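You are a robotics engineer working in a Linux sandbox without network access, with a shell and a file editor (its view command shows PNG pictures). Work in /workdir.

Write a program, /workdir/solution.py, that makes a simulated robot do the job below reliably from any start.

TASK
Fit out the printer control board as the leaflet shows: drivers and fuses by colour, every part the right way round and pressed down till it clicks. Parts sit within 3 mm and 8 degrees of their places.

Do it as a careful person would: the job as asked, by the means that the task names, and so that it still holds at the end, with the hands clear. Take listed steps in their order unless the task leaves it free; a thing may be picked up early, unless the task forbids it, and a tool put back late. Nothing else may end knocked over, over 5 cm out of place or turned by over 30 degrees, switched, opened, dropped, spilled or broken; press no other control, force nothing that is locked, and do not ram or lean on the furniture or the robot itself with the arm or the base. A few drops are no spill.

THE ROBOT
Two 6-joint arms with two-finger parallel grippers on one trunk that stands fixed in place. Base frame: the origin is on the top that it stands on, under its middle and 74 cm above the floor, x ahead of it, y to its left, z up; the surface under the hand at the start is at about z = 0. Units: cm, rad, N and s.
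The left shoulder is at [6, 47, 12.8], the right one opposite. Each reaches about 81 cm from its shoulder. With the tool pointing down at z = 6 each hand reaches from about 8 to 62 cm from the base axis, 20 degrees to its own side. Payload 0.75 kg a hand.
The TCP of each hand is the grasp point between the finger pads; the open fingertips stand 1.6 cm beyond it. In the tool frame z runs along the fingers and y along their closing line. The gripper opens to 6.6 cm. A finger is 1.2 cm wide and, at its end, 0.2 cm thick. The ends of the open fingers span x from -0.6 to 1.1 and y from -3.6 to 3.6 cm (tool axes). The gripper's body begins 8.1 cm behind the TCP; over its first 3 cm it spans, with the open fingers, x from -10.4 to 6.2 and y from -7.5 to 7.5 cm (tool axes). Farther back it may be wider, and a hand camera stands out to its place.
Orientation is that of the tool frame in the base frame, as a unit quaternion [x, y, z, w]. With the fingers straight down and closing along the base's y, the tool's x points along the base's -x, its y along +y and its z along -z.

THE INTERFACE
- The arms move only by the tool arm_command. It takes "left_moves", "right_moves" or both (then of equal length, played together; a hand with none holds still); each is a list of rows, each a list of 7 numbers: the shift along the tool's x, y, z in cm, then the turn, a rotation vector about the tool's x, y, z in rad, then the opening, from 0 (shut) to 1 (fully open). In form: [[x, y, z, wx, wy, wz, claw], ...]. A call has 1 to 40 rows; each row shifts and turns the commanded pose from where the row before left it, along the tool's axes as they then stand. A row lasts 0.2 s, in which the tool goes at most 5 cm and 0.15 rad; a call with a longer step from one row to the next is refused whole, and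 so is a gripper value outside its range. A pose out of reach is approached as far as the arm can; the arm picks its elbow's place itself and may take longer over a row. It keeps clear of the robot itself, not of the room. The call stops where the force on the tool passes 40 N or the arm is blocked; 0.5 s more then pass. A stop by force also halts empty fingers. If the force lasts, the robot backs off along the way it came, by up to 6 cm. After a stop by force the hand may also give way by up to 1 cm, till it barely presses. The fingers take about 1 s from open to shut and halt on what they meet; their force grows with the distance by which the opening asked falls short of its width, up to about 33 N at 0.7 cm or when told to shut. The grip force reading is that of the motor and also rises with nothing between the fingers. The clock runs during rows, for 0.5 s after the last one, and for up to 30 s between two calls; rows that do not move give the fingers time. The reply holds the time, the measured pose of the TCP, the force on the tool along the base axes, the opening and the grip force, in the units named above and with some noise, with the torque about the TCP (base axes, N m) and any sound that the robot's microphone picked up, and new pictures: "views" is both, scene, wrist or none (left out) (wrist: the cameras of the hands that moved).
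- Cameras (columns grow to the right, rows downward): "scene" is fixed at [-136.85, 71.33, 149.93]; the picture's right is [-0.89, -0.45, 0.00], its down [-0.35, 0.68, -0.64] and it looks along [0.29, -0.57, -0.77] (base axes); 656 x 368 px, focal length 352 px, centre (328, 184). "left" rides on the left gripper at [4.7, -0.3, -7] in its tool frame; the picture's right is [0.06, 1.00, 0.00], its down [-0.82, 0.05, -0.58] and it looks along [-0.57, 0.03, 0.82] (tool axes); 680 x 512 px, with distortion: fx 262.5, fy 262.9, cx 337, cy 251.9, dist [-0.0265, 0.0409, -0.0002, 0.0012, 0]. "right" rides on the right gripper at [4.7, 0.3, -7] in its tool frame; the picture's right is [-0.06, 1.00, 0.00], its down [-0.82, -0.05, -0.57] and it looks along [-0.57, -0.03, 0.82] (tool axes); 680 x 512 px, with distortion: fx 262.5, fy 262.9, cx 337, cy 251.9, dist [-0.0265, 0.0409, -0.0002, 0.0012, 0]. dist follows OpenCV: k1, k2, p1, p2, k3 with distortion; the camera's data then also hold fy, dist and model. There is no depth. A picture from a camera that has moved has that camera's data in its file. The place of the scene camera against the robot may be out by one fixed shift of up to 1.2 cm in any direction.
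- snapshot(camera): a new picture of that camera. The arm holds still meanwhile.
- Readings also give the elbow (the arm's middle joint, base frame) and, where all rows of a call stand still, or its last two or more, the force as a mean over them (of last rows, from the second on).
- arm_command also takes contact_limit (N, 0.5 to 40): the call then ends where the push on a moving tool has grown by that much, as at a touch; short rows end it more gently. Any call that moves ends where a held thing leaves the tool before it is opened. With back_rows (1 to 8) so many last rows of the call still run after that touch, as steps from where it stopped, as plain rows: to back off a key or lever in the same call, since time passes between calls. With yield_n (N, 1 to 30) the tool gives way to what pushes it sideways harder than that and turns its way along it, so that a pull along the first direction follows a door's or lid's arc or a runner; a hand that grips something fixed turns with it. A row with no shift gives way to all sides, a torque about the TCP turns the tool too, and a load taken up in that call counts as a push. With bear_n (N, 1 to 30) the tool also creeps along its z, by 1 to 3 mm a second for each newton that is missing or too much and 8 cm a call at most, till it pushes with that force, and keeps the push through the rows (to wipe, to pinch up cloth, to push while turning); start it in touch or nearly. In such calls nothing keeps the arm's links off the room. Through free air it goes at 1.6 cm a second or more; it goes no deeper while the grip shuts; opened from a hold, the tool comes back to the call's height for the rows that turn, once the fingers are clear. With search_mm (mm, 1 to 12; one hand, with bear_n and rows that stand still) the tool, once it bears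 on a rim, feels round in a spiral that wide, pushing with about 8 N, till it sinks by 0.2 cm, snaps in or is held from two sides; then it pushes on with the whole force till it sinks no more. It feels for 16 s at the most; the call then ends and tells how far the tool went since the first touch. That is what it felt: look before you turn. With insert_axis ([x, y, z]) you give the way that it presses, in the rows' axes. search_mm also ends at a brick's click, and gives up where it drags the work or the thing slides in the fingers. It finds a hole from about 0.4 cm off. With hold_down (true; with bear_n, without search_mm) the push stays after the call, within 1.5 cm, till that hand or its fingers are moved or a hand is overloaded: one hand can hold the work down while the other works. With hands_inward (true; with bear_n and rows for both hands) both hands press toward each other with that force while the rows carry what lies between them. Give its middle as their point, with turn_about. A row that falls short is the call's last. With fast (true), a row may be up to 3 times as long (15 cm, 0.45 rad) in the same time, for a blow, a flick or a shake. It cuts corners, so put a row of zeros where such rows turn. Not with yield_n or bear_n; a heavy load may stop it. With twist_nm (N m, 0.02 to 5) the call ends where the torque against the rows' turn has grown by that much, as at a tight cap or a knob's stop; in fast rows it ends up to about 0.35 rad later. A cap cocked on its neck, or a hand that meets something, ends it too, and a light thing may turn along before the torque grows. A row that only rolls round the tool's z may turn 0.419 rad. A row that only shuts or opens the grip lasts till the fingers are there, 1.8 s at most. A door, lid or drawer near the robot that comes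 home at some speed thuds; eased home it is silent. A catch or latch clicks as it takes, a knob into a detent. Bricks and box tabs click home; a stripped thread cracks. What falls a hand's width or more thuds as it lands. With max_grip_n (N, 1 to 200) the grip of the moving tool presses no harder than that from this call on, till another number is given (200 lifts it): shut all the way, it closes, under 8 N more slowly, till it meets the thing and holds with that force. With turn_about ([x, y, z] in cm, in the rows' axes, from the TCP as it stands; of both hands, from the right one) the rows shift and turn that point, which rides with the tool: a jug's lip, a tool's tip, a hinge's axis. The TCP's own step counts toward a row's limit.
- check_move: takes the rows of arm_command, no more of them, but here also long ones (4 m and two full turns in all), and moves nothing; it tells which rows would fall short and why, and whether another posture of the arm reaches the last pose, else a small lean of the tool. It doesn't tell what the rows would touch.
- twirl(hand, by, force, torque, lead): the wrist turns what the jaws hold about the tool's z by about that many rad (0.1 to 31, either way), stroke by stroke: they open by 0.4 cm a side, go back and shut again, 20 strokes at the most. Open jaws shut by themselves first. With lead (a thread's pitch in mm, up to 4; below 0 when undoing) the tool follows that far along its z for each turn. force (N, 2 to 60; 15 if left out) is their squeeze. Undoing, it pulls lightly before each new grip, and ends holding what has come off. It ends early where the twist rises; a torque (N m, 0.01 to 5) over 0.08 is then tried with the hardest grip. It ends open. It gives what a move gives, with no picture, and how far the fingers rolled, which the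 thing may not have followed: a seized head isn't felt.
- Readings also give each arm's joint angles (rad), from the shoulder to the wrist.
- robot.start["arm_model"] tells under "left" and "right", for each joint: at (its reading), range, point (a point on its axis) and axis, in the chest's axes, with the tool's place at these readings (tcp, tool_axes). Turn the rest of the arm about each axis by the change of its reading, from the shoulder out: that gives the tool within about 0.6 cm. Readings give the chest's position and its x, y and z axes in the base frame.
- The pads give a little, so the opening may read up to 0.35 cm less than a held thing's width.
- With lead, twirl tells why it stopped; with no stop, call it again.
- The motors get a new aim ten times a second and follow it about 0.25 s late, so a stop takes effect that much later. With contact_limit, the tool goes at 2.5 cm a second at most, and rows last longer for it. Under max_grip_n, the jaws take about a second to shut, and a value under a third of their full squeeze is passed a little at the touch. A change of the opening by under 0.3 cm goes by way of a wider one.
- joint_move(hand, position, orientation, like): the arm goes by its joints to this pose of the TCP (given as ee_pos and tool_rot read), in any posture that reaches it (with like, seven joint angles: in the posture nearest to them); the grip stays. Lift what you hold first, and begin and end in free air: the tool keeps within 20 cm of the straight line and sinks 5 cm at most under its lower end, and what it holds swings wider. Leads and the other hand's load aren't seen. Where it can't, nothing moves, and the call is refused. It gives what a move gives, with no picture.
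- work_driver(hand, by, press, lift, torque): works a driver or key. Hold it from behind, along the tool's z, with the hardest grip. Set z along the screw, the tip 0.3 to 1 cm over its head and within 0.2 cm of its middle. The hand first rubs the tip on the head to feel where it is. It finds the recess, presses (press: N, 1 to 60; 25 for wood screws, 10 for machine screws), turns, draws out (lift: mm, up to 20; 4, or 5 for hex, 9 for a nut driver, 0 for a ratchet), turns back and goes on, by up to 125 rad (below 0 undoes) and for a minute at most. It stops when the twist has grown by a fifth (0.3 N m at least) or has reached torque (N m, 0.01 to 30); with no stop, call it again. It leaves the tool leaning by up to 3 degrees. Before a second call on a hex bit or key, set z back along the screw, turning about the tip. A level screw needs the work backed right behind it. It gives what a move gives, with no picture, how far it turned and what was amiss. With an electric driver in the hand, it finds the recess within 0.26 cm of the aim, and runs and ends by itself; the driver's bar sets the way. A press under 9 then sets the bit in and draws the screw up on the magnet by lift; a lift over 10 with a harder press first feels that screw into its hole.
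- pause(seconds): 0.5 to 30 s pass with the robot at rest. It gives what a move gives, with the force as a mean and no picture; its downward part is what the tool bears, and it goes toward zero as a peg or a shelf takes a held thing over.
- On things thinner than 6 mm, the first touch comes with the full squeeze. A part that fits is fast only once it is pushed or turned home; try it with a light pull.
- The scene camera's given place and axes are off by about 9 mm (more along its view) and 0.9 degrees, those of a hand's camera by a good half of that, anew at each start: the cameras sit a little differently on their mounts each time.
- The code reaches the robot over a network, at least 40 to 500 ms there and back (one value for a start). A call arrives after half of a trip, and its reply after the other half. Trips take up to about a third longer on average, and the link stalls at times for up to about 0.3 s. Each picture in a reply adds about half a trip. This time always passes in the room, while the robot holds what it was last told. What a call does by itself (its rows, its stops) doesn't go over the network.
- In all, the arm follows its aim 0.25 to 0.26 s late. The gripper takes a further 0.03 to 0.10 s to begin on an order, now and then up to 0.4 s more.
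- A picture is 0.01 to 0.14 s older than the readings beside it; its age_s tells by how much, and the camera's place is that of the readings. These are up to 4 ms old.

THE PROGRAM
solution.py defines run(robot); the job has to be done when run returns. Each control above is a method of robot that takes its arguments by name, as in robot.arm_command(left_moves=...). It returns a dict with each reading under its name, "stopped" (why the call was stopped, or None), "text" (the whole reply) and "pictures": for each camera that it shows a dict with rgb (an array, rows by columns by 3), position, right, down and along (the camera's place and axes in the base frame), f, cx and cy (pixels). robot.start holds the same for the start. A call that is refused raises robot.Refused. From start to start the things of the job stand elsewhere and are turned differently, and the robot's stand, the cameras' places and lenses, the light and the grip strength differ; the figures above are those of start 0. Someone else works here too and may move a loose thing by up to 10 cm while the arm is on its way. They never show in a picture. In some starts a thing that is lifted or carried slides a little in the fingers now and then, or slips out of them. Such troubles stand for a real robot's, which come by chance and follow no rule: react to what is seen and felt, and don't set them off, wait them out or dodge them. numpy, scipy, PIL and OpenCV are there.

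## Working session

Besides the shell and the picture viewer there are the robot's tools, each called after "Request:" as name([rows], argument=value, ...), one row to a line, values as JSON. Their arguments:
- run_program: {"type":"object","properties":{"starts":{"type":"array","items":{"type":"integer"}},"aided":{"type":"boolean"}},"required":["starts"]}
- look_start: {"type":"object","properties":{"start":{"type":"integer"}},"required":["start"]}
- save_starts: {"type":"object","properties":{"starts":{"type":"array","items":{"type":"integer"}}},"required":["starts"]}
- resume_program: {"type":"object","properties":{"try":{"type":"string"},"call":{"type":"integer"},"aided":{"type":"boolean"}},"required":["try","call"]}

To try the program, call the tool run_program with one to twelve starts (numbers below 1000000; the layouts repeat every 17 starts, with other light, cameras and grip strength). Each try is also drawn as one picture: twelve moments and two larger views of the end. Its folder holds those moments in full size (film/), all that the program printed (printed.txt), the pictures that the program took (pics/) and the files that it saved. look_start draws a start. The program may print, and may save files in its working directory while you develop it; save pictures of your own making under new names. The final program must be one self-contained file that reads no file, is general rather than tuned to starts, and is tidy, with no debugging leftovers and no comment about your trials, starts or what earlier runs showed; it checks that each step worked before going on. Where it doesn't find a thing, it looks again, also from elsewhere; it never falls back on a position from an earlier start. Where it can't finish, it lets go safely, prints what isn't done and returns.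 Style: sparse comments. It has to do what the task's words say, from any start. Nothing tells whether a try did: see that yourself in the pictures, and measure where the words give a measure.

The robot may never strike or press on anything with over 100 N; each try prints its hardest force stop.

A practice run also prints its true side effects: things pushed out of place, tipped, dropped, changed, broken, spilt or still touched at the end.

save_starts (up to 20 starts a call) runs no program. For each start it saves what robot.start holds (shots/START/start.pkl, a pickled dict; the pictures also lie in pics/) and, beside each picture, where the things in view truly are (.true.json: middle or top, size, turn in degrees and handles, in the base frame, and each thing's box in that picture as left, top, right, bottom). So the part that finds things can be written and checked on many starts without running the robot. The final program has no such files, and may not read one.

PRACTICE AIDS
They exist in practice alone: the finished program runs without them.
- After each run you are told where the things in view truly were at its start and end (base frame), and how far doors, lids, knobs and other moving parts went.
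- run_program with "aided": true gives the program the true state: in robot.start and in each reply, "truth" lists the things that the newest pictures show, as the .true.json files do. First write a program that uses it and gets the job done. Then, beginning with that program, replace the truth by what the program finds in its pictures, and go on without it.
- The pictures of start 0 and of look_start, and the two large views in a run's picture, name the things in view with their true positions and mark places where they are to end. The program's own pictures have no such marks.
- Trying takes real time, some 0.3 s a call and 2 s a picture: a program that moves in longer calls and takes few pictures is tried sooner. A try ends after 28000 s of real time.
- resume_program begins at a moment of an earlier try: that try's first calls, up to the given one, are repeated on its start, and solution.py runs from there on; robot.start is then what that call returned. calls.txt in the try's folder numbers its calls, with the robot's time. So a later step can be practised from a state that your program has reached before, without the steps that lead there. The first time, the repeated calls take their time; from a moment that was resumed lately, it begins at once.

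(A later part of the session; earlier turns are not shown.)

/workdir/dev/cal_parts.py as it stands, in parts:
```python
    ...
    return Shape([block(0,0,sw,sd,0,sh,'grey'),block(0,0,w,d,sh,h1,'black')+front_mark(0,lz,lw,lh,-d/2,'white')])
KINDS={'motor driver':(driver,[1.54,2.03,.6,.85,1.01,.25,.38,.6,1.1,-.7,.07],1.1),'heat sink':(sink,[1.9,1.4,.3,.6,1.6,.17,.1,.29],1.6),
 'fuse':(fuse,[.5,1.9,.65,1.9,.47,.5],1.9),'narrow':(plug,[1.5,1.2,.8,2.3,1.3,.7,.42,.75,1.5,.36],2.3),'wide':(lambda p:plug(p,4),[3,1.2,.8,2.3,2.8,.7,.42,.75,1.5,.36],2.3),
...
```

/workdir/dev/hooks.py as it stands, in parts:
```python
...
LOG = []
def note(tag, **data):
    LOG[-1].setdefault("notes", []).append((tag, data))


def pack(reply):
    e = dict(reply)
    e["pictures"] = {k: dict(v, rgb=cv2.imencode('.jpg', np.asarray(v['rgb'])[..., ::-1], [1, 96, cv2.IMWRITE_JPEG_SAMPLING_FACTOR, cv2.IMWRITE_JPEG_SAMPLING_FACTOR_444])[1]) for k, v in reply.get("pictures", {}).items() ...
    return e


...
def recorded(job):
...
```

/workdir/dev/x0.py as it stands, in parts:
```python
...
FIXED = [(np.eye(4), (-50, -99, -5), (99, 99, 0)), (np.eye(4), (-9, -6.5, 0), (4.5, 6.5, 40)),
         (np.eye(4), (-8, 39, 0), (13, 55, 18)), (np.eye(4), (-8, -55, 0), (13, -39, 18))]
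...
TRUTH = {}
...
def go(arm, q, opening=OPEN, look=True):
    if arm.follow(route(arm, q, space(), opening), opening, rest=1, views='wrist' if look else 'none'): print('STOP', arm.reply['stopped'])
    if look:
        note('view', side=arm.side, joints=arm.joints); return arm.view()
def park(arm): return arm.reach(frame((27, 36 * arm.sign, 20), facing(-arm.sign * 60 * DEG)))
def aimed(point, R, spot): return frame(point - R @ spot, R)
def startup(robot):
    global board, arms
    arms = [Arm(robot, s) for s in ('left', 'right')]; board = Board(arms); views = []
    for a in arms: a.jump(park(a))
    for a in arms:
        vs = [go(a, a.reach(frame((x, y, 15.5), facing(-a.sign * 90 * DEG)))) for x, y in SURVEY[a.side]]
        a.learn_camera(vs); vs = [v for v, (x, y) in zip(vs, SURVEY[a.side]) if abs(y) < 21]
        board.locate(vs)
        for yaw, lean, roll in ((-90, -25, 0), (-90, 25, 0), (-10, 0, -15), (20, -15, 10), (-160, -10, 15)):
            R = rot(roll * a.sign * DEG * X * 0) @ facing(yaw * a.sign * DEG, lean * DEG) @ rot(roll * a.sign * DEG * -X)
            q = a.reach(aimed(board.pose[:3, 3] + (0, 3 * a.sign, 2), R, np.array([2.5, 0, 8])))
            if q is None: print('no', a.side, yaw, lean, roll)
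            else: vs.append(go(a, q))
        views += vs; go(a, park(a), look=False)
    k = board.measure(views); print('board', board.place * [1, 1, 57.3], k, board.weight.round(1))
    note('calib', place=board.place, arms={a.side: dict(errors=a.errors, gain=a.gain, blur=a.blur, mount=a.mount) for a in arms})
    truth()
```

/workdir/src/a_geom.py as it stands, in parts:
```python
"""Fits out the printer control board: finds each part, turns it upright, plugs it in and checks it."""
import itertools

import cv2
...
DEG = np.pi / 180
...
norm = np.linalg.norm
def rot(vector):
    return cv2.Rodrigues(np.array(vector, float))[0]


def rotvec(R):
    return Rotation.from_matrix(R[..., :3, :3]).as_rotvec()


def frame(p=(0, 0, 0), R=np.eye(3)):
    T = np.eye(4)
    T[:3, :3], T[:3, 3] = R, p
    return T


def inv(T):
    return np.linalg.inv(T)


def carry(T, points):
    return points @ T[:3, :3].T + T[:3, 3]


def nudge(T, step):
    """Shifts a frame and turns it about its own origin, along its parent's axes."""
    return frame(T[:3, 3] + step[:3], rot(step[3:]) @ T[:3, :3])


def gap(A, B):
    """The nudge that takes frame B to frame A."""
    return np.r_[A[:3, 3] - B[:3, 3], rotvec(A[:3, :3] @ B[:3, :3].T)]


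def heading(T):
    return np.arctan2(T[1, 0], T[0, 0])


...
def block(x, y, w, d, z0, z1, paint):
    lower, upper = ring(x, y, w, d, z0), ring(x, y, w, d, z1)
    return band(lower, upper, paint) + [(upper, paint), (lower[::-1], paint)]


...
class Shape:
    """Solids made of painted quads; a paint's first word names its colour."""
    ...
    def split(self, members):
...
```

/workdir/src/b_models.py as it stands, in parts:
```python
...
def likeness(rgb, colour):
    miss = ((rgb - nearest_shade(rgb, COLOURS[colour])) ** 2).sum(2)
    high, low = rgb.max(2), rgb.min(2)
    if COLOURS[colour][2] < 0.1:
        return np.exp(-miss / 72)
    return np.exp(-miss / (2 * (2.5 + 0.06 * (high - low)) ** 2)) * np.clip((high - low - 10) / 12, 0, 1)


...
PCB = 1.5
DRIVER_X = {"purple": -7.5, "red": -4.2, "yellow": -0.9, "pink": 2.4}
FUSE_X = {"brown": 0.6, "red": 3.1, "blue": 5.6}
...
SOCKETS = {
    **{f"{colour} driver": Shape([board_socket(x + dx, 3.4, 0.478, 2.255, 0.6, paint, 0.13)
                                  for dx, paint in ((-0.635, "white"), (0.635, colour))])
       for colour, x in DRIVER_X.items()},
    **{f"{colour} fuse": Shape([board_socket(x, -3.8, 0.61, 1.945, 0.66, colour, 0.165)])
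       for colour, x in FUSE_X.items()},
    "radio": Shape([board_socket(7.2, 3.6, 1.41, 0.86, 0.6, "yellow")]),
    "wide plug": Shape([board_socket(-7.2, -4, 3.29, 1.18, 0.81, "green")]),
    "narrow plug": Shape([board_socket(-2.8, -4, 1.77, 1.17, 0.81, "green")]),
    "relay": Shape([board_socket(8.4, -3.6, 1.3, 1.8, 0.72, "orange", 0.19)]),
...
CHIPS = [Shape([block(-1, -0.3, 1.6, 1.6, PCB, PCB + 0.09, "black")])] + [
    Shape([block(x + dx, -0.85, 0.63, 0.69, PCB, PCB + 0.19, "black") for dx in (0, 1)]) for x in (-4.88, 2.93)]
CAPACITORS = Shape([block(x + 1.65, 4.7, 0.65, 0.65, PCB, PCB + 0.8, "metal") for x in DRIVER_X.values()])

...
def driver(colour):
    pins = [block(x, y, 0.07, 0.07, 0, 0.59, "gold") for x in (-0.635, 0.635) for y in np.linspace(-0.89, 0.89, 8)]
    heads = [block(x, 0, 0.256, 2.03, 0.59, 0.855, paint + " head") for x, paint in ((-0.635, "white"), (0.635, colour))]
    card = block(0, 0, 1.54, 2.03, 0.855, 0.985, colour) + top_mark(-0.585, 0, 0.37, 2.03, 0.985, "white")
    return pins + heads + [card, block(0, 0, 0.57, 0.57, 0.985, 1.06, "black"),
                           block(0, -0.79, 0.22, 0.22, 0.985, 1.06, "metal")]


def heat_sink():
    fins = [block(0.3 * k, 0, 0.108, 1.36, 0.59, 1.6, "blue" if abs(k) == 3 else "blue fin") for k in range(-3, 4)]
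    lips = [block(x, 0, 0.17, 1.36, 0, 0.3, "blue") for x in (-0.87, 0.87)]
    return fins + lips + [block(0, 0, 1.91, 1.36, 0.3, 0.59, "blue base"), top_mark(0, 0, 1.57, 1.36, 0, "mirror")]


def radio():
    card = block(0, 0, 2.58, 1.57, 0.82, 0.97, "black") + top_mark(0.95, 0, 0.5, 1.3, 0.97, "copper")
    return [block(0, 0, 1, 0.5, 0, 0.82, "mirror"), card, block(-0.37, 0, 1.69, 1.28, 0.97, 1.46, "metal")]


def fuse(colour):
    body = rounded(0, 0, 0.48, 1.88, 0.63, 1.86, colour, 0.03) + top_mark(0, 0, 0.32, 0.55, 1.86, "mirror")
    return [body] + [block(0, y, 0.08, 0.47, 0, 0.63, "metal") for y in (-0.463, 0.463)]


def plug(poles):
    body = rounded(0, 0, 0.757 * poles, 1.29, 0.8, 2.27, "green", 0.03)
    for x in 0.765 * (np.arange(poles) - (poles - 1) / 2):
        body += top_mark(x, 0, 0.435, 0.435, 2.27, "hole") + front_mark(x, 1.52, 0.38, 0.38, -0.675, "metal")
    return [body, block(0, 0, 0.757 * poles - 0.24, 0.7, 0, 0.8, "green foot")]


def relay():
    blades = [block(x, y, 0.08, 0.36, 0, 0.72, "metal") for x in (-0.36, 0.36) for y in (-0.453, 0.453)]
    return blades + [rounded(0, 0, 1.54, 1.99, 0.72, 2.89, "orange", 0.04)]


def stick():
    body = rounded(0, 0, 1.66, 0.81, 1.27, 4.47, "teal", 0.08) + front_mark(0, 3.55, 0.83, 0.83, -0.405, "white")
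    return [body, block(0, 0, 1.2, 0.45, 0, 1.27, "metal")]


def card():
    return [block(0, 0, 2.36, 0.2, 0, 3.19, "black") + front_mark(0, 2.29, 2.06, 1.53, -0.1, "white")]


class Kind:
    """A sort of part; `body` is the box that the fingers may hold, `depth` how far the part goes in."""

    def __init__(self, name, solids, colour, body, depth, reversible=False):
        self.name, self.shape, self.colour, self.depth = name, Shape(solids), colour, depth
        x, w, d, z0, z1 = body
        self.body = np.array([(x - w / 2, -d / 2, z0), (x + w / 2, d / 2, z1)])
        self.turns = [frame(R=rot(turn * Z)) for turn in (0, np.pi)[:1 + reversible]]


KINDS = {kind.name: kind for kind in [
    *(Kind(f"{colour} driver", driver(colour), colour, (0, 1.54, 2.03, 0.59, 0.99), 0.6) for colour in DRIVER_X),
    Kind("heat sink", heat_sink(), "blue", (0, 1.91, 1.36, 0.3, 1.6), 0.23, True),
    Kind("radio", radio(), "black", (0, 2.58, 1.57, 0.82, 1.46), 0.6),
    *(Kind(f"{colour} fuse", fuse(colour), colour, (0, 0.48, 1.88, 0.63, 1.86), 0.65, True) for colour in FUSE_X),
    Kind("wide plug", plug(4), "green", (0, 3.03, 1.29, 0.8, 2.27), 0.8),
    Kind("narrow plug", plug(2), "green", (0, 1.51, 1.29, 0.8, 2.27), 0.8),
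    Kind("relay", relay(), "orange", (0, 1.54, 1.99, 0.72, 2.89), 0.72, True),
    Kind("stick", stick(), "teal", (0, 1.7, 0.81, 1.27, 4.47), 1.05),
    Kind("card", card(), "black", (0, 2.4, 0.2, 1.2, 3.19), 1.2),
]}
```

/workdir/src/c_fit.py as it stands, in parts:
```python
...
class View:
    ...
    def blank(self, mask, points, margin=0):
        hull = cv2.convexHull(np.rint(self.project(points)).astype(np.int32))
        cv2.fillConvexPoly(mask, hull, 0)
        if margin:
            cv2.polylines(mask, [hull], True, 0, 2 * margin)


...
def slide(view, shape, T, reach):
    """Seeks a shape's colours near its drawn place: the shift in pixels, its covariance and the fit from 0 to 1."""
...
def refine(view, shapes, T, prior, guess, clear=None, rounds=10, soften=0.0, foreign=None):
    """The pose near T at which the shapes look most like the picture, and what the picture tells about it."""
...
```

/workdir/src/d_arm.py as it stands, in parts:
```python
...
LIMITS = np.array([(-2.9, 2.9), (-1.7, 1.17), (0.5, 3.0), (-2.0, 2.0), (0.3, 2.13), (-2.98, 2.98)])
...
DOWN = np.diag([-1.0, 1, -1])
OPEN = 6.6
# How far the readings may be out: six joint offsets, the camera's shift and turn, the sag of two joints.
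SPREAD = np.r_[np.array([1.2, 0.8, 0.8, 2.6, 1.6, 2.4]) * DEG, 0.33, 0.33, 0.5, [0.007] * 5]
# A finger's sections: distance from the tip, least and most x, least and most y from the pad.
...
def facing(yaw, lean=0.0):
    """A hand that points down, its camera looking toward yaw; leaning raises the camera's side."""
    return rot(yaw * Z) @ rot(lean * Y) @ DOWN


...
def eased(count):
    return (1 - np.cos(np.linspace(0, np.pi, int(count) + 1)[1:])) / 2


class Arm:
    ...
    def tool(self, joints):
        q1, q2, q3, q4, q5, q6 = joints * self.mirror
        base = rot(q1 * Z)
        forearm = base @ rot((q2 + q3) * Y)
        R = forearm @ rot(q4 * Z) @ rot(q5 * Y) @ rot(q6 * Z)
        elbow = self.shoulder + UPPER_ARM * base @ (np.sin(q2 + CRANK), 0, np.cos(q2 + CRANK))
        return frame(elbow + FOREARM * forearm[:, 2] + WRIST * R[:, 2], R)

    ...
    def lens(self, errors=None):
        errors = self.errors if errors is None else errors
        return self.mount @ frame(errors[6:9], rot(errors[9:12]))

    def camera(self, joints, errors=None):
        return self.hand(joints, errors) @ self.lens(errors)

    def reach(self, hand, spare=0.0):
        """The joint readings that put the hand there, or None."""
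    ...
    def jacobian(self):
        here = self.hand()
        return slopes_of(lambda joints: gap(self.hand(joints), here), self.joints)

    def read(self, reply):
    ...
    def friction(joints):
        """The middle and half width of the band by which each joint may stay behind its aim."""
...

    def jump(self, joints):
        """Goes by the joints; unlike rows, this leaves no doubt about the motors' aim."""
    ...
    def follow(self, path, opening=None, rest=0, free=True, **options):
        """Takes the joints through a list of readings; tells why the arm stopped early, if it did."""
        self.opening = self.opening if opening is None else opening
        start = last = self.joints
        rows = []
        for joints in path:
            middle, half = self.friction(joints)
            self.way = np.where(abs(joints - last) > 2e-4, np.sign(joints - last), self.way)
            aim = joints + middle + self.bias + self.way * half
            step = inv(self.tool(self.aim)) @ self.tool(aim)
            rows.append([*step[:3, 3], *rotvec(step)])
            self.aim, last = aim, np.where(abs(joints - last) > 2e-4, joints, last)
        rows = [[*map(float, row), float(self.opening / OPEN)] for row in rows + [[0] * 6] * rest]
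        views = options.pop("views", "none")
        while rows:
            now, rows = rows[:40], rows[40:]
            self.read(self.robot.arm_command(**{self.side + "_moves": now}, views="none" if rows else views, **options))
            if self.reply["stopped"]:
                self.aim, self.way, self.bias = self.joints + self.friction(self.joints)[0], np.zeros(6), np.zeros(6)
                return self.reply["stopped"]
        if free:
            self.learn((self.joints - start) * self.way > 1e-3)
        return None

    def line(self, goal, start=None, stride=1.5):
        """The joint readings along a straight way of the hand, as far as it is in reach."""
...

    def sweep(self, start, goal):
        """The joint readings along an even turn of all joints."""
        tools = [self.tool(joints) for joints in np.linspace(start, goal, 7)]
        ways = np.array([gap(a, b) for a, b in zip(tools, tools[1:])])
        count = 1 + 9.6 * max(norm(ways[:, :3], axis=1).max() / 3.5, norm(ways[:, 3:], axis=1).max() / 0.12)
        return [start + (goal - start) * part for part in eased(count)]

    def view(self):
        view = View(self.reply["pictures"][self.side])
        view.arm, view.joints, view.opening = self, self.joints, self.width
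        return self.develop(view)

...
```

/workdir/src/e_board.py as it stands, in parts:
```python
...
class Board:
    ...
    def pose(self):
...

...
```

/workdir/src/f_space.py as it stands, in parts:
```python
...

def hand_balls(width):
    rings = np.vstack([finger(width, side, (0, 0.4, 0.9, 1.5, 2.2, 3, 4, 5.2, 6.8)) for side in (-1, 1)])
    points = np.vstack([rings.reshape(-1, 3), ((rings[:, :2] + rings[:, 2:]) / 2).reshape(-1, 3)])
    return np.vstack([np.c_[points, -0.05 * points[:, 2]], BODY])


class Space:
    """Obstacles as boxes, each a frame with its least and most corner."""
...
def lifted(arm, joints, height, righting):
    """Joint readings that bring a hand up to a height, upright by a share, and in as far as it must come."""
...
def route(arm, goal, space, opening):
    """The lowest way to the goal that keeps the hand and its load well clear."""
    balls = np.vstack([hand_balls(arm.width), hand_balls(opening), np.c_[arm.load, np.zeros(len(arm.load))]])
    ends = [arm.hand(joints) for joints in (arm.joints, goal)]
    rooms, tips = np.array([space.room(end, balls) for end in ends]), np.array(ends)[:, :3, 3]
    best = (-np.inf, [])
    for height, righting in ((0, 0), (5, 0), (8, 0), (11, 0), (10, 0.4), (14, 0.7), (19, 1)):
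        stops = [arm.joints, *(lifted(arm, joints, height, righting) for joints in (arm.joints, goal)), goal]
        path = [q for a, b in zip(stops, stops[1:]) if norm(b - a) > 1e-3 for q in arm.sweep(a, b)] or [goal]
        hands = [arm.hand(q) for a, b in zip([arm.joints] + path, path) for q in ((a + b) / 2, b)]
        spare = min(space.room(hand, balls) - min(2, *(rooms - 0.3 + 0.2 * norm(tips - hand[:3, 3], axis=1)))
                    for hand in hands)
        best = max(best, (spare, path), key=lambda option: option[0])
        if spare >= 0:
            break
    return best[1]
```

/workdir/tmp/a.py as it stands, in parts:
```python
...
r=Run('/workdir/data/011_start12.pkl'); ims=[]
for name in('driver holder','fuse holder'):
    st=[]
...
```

View /workdir/tmp/m.png

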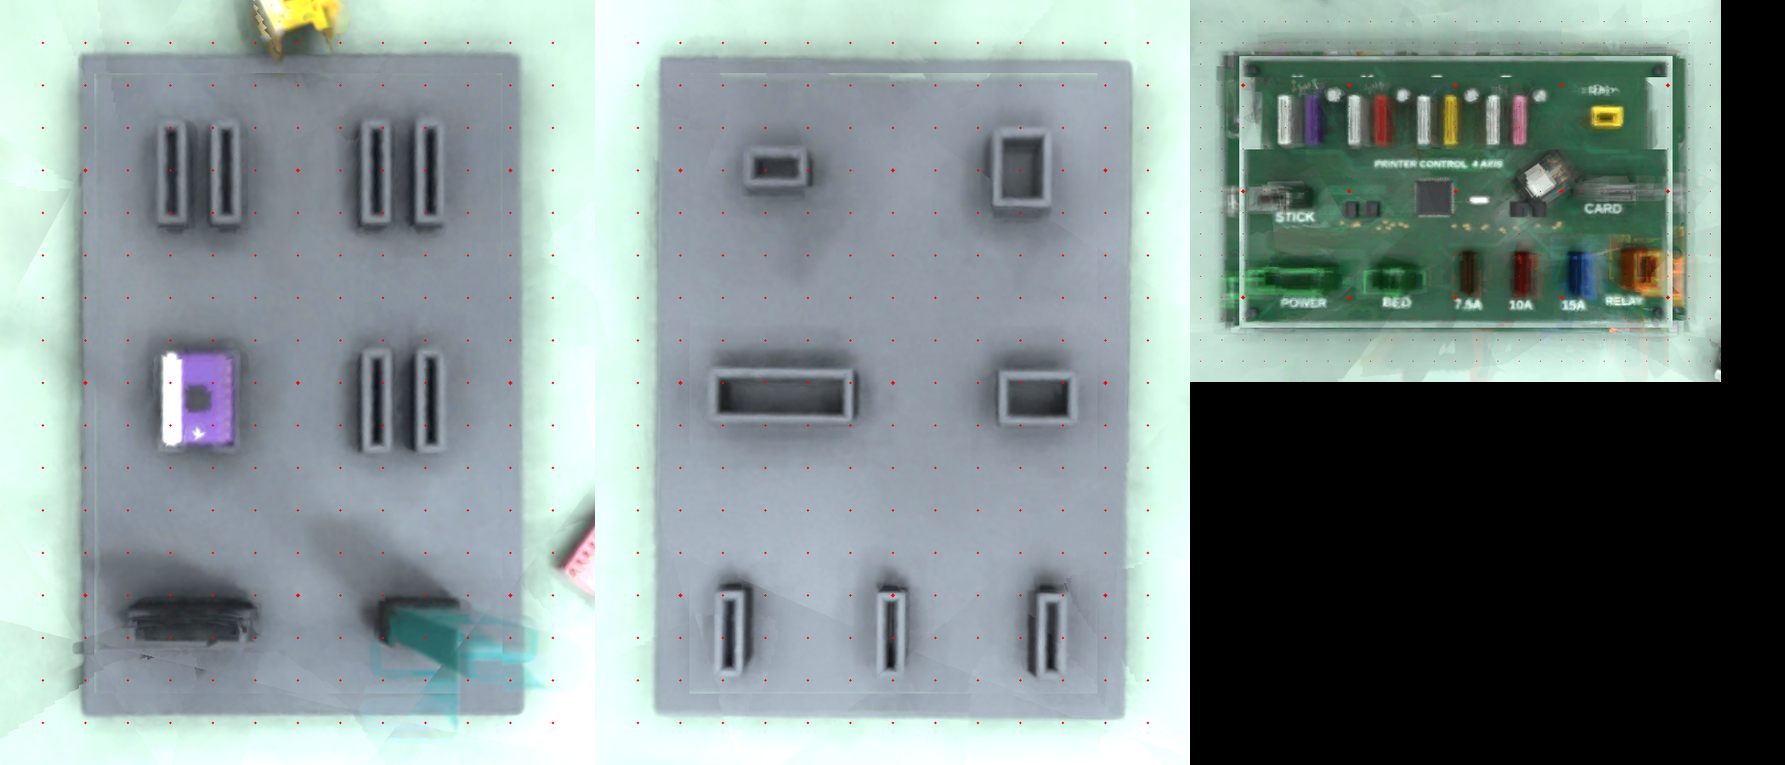

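```bash
cd /workdir; python - <<'E'
s=open('src/b_models.py').read()
s=s.replace("block(x + 1.65, 4.7, 0.65, 0.65, PCB, PCB + 0.8,","block(x + 1.72, 4.5, 0.6, 0.6, PCB, PCB + 0.7,")
i=s.index('class Kind:')
s=s[:i]+'''class Kind:
    """A sort of part; `depth` is how far it goes in, and a reversible one may go in either way round."""

    def __init__(self, name, solids, colour, depth, reversible=False):
        self.name, self.shape, self.colour, self.depth = name, Shape(solids), colour, depth
        self.turns = [frame(R=rot(turn * Z)) for turn in (0, np.pi)[:1 + reversible]]


KINDS = {kind.name: kind for kind in [
    *(Kind(f"{colour} driver", driver(colour), colour, 0.6) for colour in DRIVER_X),
    Kind("heat sink", heat_sink(), "blue", 0.3, True),
    Kind("radio", radio(), "black", 0.6),
    *(Kind(f"{colour} fuse", fuse(colour), colour, 0.65, True) for colour in FUSE_X),
    Kind("wide plug", plug(4), "green", 0.8),
    Kind("narrow plug", plug(2), "green", 0.8),
    Kind("relay", relay(), "orange", 0.72, True),
    Kind("stick", stick(), "teal", 1.1),
    Kind("card", card(), "black", 1.2),
]}


def holder(width, slots):
    return Shape([block(0, 0, width, 15.6, 0, 0.6, "grey")] + [block(*slot, 0.6, 0.6 + h, "grey") for *slot, h in slots])


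HOLDERS = [
    holder(10.4, [(x + dx, y, 0.68, 2.4, 0.6) for x in (-2.4, 2.4) for dx in (-0.635, 0.635) for y in (-0.4, 5)]
           + [(2.8, -5.6, 1.8, 1, 1.1), (-2.6, -5.6, 2.95, 0.75, 1.2)]),
    holder(11.2, [(x, -5.8, 0.68, 2.05, 0.65) for x in (-3.7, 0, 3.7)]
           + [(-2.6, -0.2, 3.35, 1.25, 0.8), (3.4, -0.2, 1.85, 1.25, 0.8), (-2.8, 5.2, 1.45, 0.95, 0.6),
              (3, 5.2, 1.35, 1.85, 0.72)]),
]
'''
open('src/b_models.py','w').write(s)
s=open('src/d_arm.py').read()
s=s.replace('''    def view(self):''','''    def trim(self, goal):
        """The small step toward a pose that is surest, given that a joint which turns back has play."""
        J, miss = self.jacobian() * LEVERS[:, None], gap(goal, self.hand()) * LEVERS
        play, options = self.friction(self.joints)[1], []
        for used in map(np.array, itertools.product((0, 1), repeat=6)):
            step = np.linalg.solve((J * used).T @ (J * used) + 0.5 * np.eye(6), (J * used).T @ miss)
            doubt = used * (3e-4 + 0.2 * play * abs(np.sign(step) - self.way))
            options.append((((miss - J @ step) ** 2).sum() + ((J * doubt) ** 2).sum(), step))
        return self.joints + min(options, key=lambda option: option[0])[1]

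    def settle(self, goal, tolerance, opening=None):
        """Goes straight to a pose in free air and corrects what friction leaves; tells how far off it ends."""
        stopped = self.follow(self.line(goal), opening, rest=1)
        for left in range(4, -1, -1):
            miss = norm(gap(goal, self.hand()) * LEVERS)
            note("settle", miss=gap(goal, self.hand()), left=left, bias=self.bias, way=self.way)  # DEV
            if stopped or miss < tolerance or not left:
                return miss
            stopped = self.follow([self.trim(goal)], rest=1)

    def view(self):''')
s=s.replace("OPEN = 6.6\n","OPEN = 6.6\nLEVERS = np.array([1, 1, 0.4, 2, 2, 2])\n")
s=s.replace('''    def sweep(self, start, goal):
        """The joint readings along an even turn of all joints."""
        tools = [self.tool(joints) for joints in np.linspace(start, goal, 7)]
        ways = np.array([gap(a, b) for a, b in zip(tools, tools[1:])])
        count = 1 + 9.6 * max(norm(ways[:, :3], axis=1).max() / 3.5, norm(ways[:, 3:], axis=1).max() / 0.12)
        return [start + (goal - start) * part for part in eased(count)]
''','''    def sweep(self, stops):
        """The joint readings, a row apart, along even turns of the joints from stop to stop."""
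        fine = np.vstack([stops[0], *(np.linspace(a, b, 9)[1:] for a, b in zip(stops, stops[1:]))])
        tools = [self.tool(joints) for joints in fine]
        ways = [gap(a, b) for a, b in zip(tools, tools[1:])]
        rows = np.cumsum([0] + [max(norm(way[:3]) / 3.6, norm(way[3:]) / 0.125, 1e-6) for way in ways])
        count = int(rows[-1]) + 4
        pace = np.minimum(np.minimum(0.4 * np.arange(1, count + 1), 0.12 * np.arange(count, 0, -1) ** 1.8), 1)
        return list(np.array([np.interp(np.cumsum(pace) / pace.sum() * rows[-1], rows, joint) for joint in fine.T]).T)
''')
s=s.replace('''            step = inv(self.tool(self.aim)) @ self.tool(aim)
            rows.append([*step[:3, 3], *rotvec(step)])
''','''            step = inv(self.tool(self.aim)) @ self.tool(aim)
            count = int(max(norm(step[:3, 3]) / 4.95, norm(rotvec(step)) / 0.149)) + 1
            turn = rotvec(step) / count
            rows += [[*rot(-k * turn) @ step[:3, 3] / count, *turn] for k in range(count)]
''')
open('src/d_arm.py','w').write(s)
s=open('src/f_space.py').read()
s=s.replace('''        stops = [arm.joints, *(lifted(arm, joints, height, righting) for joints in (arm.joints, goal)), goal]
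        path = [q for a, b in zip(stops, stops[1:]) if norm(b - a) > 1e-3 for q in arm.sweep(a, b)] or [goal]
''','''        path = arm.sweep([arm.joints, *(lifted(arm, joints, height, righting) for joints in (arm.joints, goal)), goal])
''').replace("def hand_balls(width):","@functools.lru_cache\ndef hand_balls(width):")
open('src/f_space.py','w').write(s)
s=open('src/a_geom.py').read()
s=s.replace("import itertools\n","import functools\nimport itertools\nfrom types import SimpleNamespace\n").replace('''def heading(T):''','''def raised(T, height):
    return frame(T[:3, 3] + height * Z, T[:3, :3])


def doubt_about(pivot, T, axes, shifts, turns):
    """The covariance of nudges of T that shift it along some axes and turn it about them through a pivot."""
    J = block_diag(axes * shifts, axes * turns)
    J[:3, 3:] = np.cross(J[3:, 3:].T, T[:3, 3] - pivot).T
    return J @ J.T


def heading(T):''')
open('src/a_geom.py','w').write(s)
E
cat > src/h_plan.py <<'E'
from g_scene import *

# ---------------------------------------------------------------- choosing a grasp

TIP_CORNERS = np.array([(-0.485, 0, 0), (0.485, 0, 0)])


@functools.lru_cache
def grasps(kind):
    """Ways to hold a part, in families of one width and direction: (width, hands in the part's frame, costs)."""
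    shape, families = kind.shape, []
    for axis in (0, 1):
        across, width = 1 - axis, float(shape.size[axis])
        outer = shape.boxes[shape.boxes[:, 1, axis] > shape.hi[axis] - 0.05]
        face = np.zeros((3600, 3))
        face[:, [across, 2]] = (np.indices((60, 60)).reshape(2, -1).T + 0.5) / 60
        face = (shape.lo + face * shape.size) * (1 - np.eye(3)[axis])
        inside = (outer[:, None, 0] < face) & (face < outer[:, None, 1])
        face = face[inside[..., [across, 2]].all(2).any(0)]
        for sign, tilt in itertools.product((1, -1), np.arange(-180, 180, 7.5) * DEG):
            closing = sign * np.eye(3)[axis]
            along = rot(tilt * closing) @ -Z
            R = np.c_[np.cross(closing, along), closing, along]
            x, _, z = (face @ R).T
            tips = np.array([(x.mean() + side, 0, z.min() + depth) for side in (0, -0.25, 0.25, -0.5, 0.5)
                             for depth in (0.2, 0.27, 0.34, 0.42, 0.5, 0.6, 0.7, 0.8, 0.9, 1.05, 1.2, 1.5)])
            back, aside = tips[:, 2:] - z, x - tips[:, :1]
            touch = (back > 0) & (aside > -0.485 - 0.36 * back) & (aside < 0.485 + 0.2 * back)
            area = touch.sum(1) * shape.size[across] * shape.size[2] / 3600
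            off_axis = abs(touch @ face[:, across]) / (touch.sum(1) + 1)
            costs = 1 / np.sqrt(np.minimum(area, 1.2) + 1e-3) + 1.5 * off_axis + 0.15 * back.max(1)
            costs += 2 * np.maximum(back.min(1) - 0.25, 0) + 0.3 * abs(tips[:, 0] - x.mean())
            order = [k for k in np.argsort(costs) if area[k] > 0.03]
            if order:
                families.append((width, np.array([frame(R @ tips[k], R) for k in order]), costs[order]))
    return families


def strain(arm, hand, usual):
    """A cost for a slanted hand and for joints near their ends; infinite out of reach."""
    slant = np.arccos(np.clip(-hand[2, 2], -1, 1)) / DEG
    joints = arm.reach(hand, 0.04) if slant < 62 else None
    if joints is None or arm.reach(raised(hand, 3), 0.02) is None:
        return np.inf
    return (slant / usual) ** 2 + 0.5 * np.exp(-abs(joints[:, None] - LIMITS) / 0.2).sum()


def squeeze(space, hand, width, plays):
    """A cost for how tight it is where the open hand comes straight down, and the opening that suits best."""
    options = []
    for play in plays:
        balls, room = hand_balls(width + 2 * play), 0.4
        for height in (0, 0.5, 1.2, 2.4):
            room = min(room, space.room(raised(hand, height), balls, 0.4))
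            if room < 0.03:
                break
        else:
            options.append((0.1 / (room + 0.05) + 0.12 / play, width + 2 * play))
            if room > 0.39:
                break
    return min(options, default=(np.inf, width))


def plan_move(arms, kind, start, goals, space, below=np.inf, penalty=lambda arm, grasp: 0):
    """The cheapest arm and grasp that take a part from its pose to one of the goals, or None."""
    options = []
    for (width, hands, costs), arm in itertools.product(grasps(kind), arms):
        first = strain(arm, start @ hands[0], 50) + penalty(arm, hands[0])
        for goal in goals if first < below else ():
            both = first + strain(arm, goal @ hands[0], 35)
            if both < below:
                tips = np.c_[np.vstack([TIP_CORNERS + side * width / 2 * Y for side in (-1, 1)]), np.ones(4)]
                low = np.minimum(*((end[2] @ hands @ tips.T).min(1) for end in (start, goal)))
                options += [(both + cost, arm, width, hand, goal) for hand, cost in zip(hands[low > 0.03], costs[low > 0.03])]
    best = None
    for cost, arm, width, hand, goal in sorted(options, key=lambda option: option[0]):
        if cost + 0.9 >= below:
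            break
        taking, wide = squeeze(space, start @ hand, width, (0.55, 0.35, 0.2))
        if cost + taking + 0.45 < below:
            leaving, loose = squeeze(space, goal @ hand, width, (0.4, 0.2))
            if cost + taking + leaving < below:
                below = cost + taking + leaving
                best = SimpleNamespace(cost=below, arm=arm, grasp=hand, width=width, wide=wide, loose=loose, goal=goal)
    return best
E
cat > src/g_scene.py <<'E'
from f_space import *
E
cat > dev/x2.py <<'E'
import sys
NAMES={'motor driver':'driver','wide terminal plug':'wide plug','narrow terminal plug':'narrow plug','radio module':'radio','memory stick':'stick','memory card':'card'}
def kind_of(name):
    for a,b in NAMES.items(): name=name.replace(a,b)
    return KINDS.get(name)
RESTS=[np.eye(3),rot(np.pi*X),rot(np.pi/2*X),rot(-np.pi/2*X),rot(np.pi/2*Y),rot(-np.pi/2*Y)]
PARTS=[]
def space(skip=None):
    boxes = list(FIXED)
    for k, t in TRUTH.items():
        if 'size' not in t or kind_of(t['name']): continue
        s = np.array(t['size']) / 2; T = frame(t['centre'], rot(t['yaw'] * DEG * Z))
        if 'leaflet' in k: boxes.append((T @ frame((0, -s[1], -s[2]), rot(-27 * DEG * X)), (-21, 0, 0), (21, 10, 30)))
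        elif k in ('driver holder','fuse holder'): boxes += [(raised(T,-s[2]),*b) for b in HOLDERS[k[0]=='f'].boxes]
        else: boxes.append((T, -s, s))
    if board.place is not None:
        boxes += [(board.pose,*b) for b in [((-11,-7,0),(11,7,.7)),((-10,-6.2,0),(10,6.2,PCB))]+[b for s in [*SOCKETS.values(),CAPACITORS] for b in s.boxes]]
    boxes += [(p.pose,p.kind.shape.lo,p.kind.shape.hi) for p in PARTS if p is not skip and not p.held]
    return Space(boxes)
def seat_of(name):
    if name.startswith('sink'): return frame((DRIVER_X[name[5:]],3.4,PCB+.76))
    return frame((*SOCKETS[name].middle[:2],PCB))
def snap(arm):
    arm.follow([],rest=1,views='wrist'); note('view',side=arm.side,joints=arm.joints); return arm.view()
def track(view,kind,T,doubt,reach):
    fg=1-likeness(view.rgb,kind.colour) if kind.colour!='black' else None
    t=T; f=slide(view,kind.shape,T,reach) if reach else None
    if f: t=nudge(T,np.r_[f[0]/view.focal*carry(T,kind.shape.middle)[2],0,0,0,0])
    for s in(1,0): t,H=refine(view,[kind.shape],t,inv(doubt),T,soften=s,foreign=fg)
    return t,(f[2] if f else 0)
def tr(name,near):
    c=[t for t in LOG[-1].get('truth',[]) if kind_of(t['name']) is name]
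    if not c: return None
    t=min(c,key=lambda t:norm(t['centre']-near)); return t['centre'],t['yaw'],t['tilt'],t['foot_top_z']
def extra(arm): return {k:v for k,v in arm.reply.items() if not k.startswith(('left','right','chest','text','truth','pictures','time')) and v}
def mm(g): return (g*[10,10,10,57,57,57]).round(1)
def job(robot):
    startup(robot)
    for k,t in TRUTH.items():
        kind=kind_of(t['name'])
        if kind:
            R=rot(t['yaw']*DEG*Z)@(rot(np.pi/2*Y) if t['tilt']>60 else np.eye(3)); PARTS.append(SimpleNamespace(kind=kind,t=t,held=False,done=False,pose=frame(t['centre']-R@kind.shape.middle,R)))
    import os; n=int(os.getcwd().split('start')[-1]); last=None
    for name in TODO[n]:
        kind=KINDS['heat sink' if name.startswith('sink') else name]; shape=kind.shape
        c=[p for p in PARTS if p.kind is kind and not p.done]
        if not c: print(name,'not in truth'); continue
        part=max(c,key=lambda p:p.pose[1,3]); t=part.t; c=np.array(t['centre']); print('==',name,t['centre'],t['tilt'])
        arm=arms[int(c[1]<-2)]
        def use(arm):
            nonlocal last
            if last is not None and last is not arm: go(last,park(last),look=False)
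            last=arm
        use(arm)
        for again in range(2):
            for yaw,d in itertools.product((-70,-20,-120),(2.5,4)):
                T=aimed(c,facing(yaw*arm.sign*DEG),np.array([.5,0,d+shape.size[2]/2-.7])); q=arm.reach(T)
                if q is not None and space().room(T,hand_balls(OPEN))>.7: break
            v=go(arm,q); cam=arm.camera(v.joints)
            u=[u for u in LOG[-1]['truth'] if u['name']==t['name']]
            if u: t=min(u,key=lambda u:norm(u['centre']-c))
            if norm(t['centre']-c)<1: break
            c=np.array(t['centre']); print('moved',c)
        if t['tilt']<5: Rs=[rot(t['yaw']*DEG*Z)]
        elif t['tilt']>80: Rs=[rot((t['yaw']+a)*DEG*Z)@R for a in(0,90,180,270) for R in RESTS if abs(R[2,2]-np.cos(t['tilt']*DEG))<.3]
        else: Rs=[rot(t['tilt']*DEG*rot(a*Z)@X)@rot(t['yaw']*DEG*Z) for a in np.arange(0,6.2,.4)]
        T=max([inv(cam)@frame(c-R@shape.middle,R) for R in Rs],key=lambda T:(slide(v,shape,T,22)or(0,0,0))[2])
        T,f=track(v,kind,T,doubt_about(T[:3,3],T,cam[:3,:3].T,(.5,.5,.1),(.05,.05,.1)),22); part.pose=cam@T; note('fit',kind=kind.name,T=T)
        seat=seat_of(name)
        plan=plan_move(arms,kind,part.pose,[board.pose@seat@u for u in kind.turns],space(part))
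        if plan is None: print('no plan'); continue
        arm=plan.arm; use(arm); G=plan.grasp; print(arm.side,'cost %.1f'%plan.cost,'tip',G[:3,3],'dir',G[:3,2],'w',plan.width,plan.wide,plan.loose)
        v=go(arm,arm.reach(raised(part.pose@G,2.2)),plan.wide); cam=arm.camera(v.joints); T=inv(cam)@part.pose
        T,f=track(v,kind,T,doubt_about(T[:3,3],T,cam[:3,:3].T,(.15,.15,.05),(.015,.015,.03)),8 if name!='card' else 0); print('pre',mm(gap(cam@T,part.pose)),'%.2f'%f); part.pose=cam@T; note('fit',kind=kind.name,T=T)
        m=arm.settle(part.pose@G,.06); held=inv(arm.hand())@part.pose
        arm.follow([],0,rest=1,free=False); print('grip miss %.2f'%m,arm.width,arm.reply[arm.side+'_gripper_force'],mm(gap(arm.hand(),part.pose@G)),extra(arm))
        ideal=inv(G); held=nudge(ideal,gap(held,ideal)*(1,0,1,0,1,0)); part.held=True; arm.load=carry(held,shape.corners)
        arm.follow(arm.line(raised(arm.hand(),2.5)),rest=1,views='wrist'); note('view',side=arm.side,joints=arm.joints); v=arm.view(); L=inv(arm.lens())
        def inhand(v,held):
            T=L@held; T,f=track(v,kind,T,doubt_about(L[:3,3],T,L[:3,:3],(.12,.03,.08),(.015,.05,.015)),0); note('fit',kind=kind.name,T=T); return inv(L)@T
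        h1=inhand(v,held); print('inhand',mm(gap(h1,held)),arm.width,extra(arm),tr(kind,arm.hand()[:3,3])); held=h1
        if arm.width<plan.width-.4: print('lost'); part.done=True; continue
        turn=inv(board.pose)@plan.goal
        q=arm.reach(raised(plan.goal,kind.depth+1.6)@inv(held))
        arm.follow(route(arm,q,space(),0)+arm.line(raised(plan.goal,kind.depth+.6)@inv(held),arm.hand(q)),rest=1,views='wrist'); note('view',side=arm.side,joints=arm.joints); v=arm.view()
        h2=inhand(v,held); print('hover',mm(gap(h2,held)),extra(arm)); held=h2
        v.blank(v.clear,carry(L@held,shape.corners),3); cam=arm.camera(v.joints); T=inv(cam)@board.pose
        T,H=refine(v,[*board.shapes.values(),*CHIPS],T,inv(doubt_about(L[:3,3],T,np.eye(3),.15,.006)),T); goal=cam@T@turn; print('board',mm(gap(goal,plan.goal))); note('board',T=T)
        m=arm.settle(raised(goal,kind.depth+.15)@inv(held),.04)
        def state(tag): print(tag,mm(gap(arm.hand()@held,goal)),arm.force,arm.width,extra(arm))
        state('above')
        arm.follow(arm.line(raised(goal,-.05)@inv(held),stride=.4),rest=1,free=False); state('down')
        for n_ in (8,16,25):
            if 'click' in arm.reply['text']: break
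            arm.follow([],rest=5,free=False,bear_n=n_); state('bear%d'%n_)
        print(arm.reply['text'].split('chest axes')[1][60:].strip()[:300])
        arm.follow([],plan.loose,rest=1,free=False); state('open')
        arm.read(robot.arm_command(**{arm.side+'_moves':[[*map(float,arm.hand()[2,:3]*1.0),0,0,0,plan.loose/OPEN]]*4}))
        arm.jump(arm.reach(raised(goal,3)@inv(held))); v=snap(arm); cam=arm.camera(v.joints); T=inv(cam)@goal
        T,f=track(v,kind,T,doubt_about(T[:3,3],T,np.eye(3),.3,.1),0); note('fit',kind=kind.name,T=T); print('end',mm(gap(cam@T,goal)),tr(kind,goal[:3,3]),carry(goal,shape.middle))
        part.held=False; part.done=True; part.pose=plan.goal; arm.load=np.zeros((0,3)); board.shapes.pop(name,None)
TODO={0:['purple driver','sink purple','stick','card','blue fuse'],2:['red driver','sink red','radio','relay'],4:['brown fuse','red fuse','wide plug','narrow plug'],12:['purple driver','radio','blue fuse','relay']}
run = recorded(job)
E
sed -i 's/((-90, -25, 0), (-90, 25, 0), (-10, 0, -15), (20, -15, 10), (-160, -10, 15))/((-90, -25, 0), (-10, 0, -15), (-160, -10, 15))/' dev/x0.py
./py dev/build.py dev/hooks.py dev/x0.py dev/x2.py; (for i in 1 2 3 4 5 6; do sleep 30; top -bn1 | head -12 | tail -6; done > tmp/top.txt 2>&1 &)
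```

```text
(no output)
```

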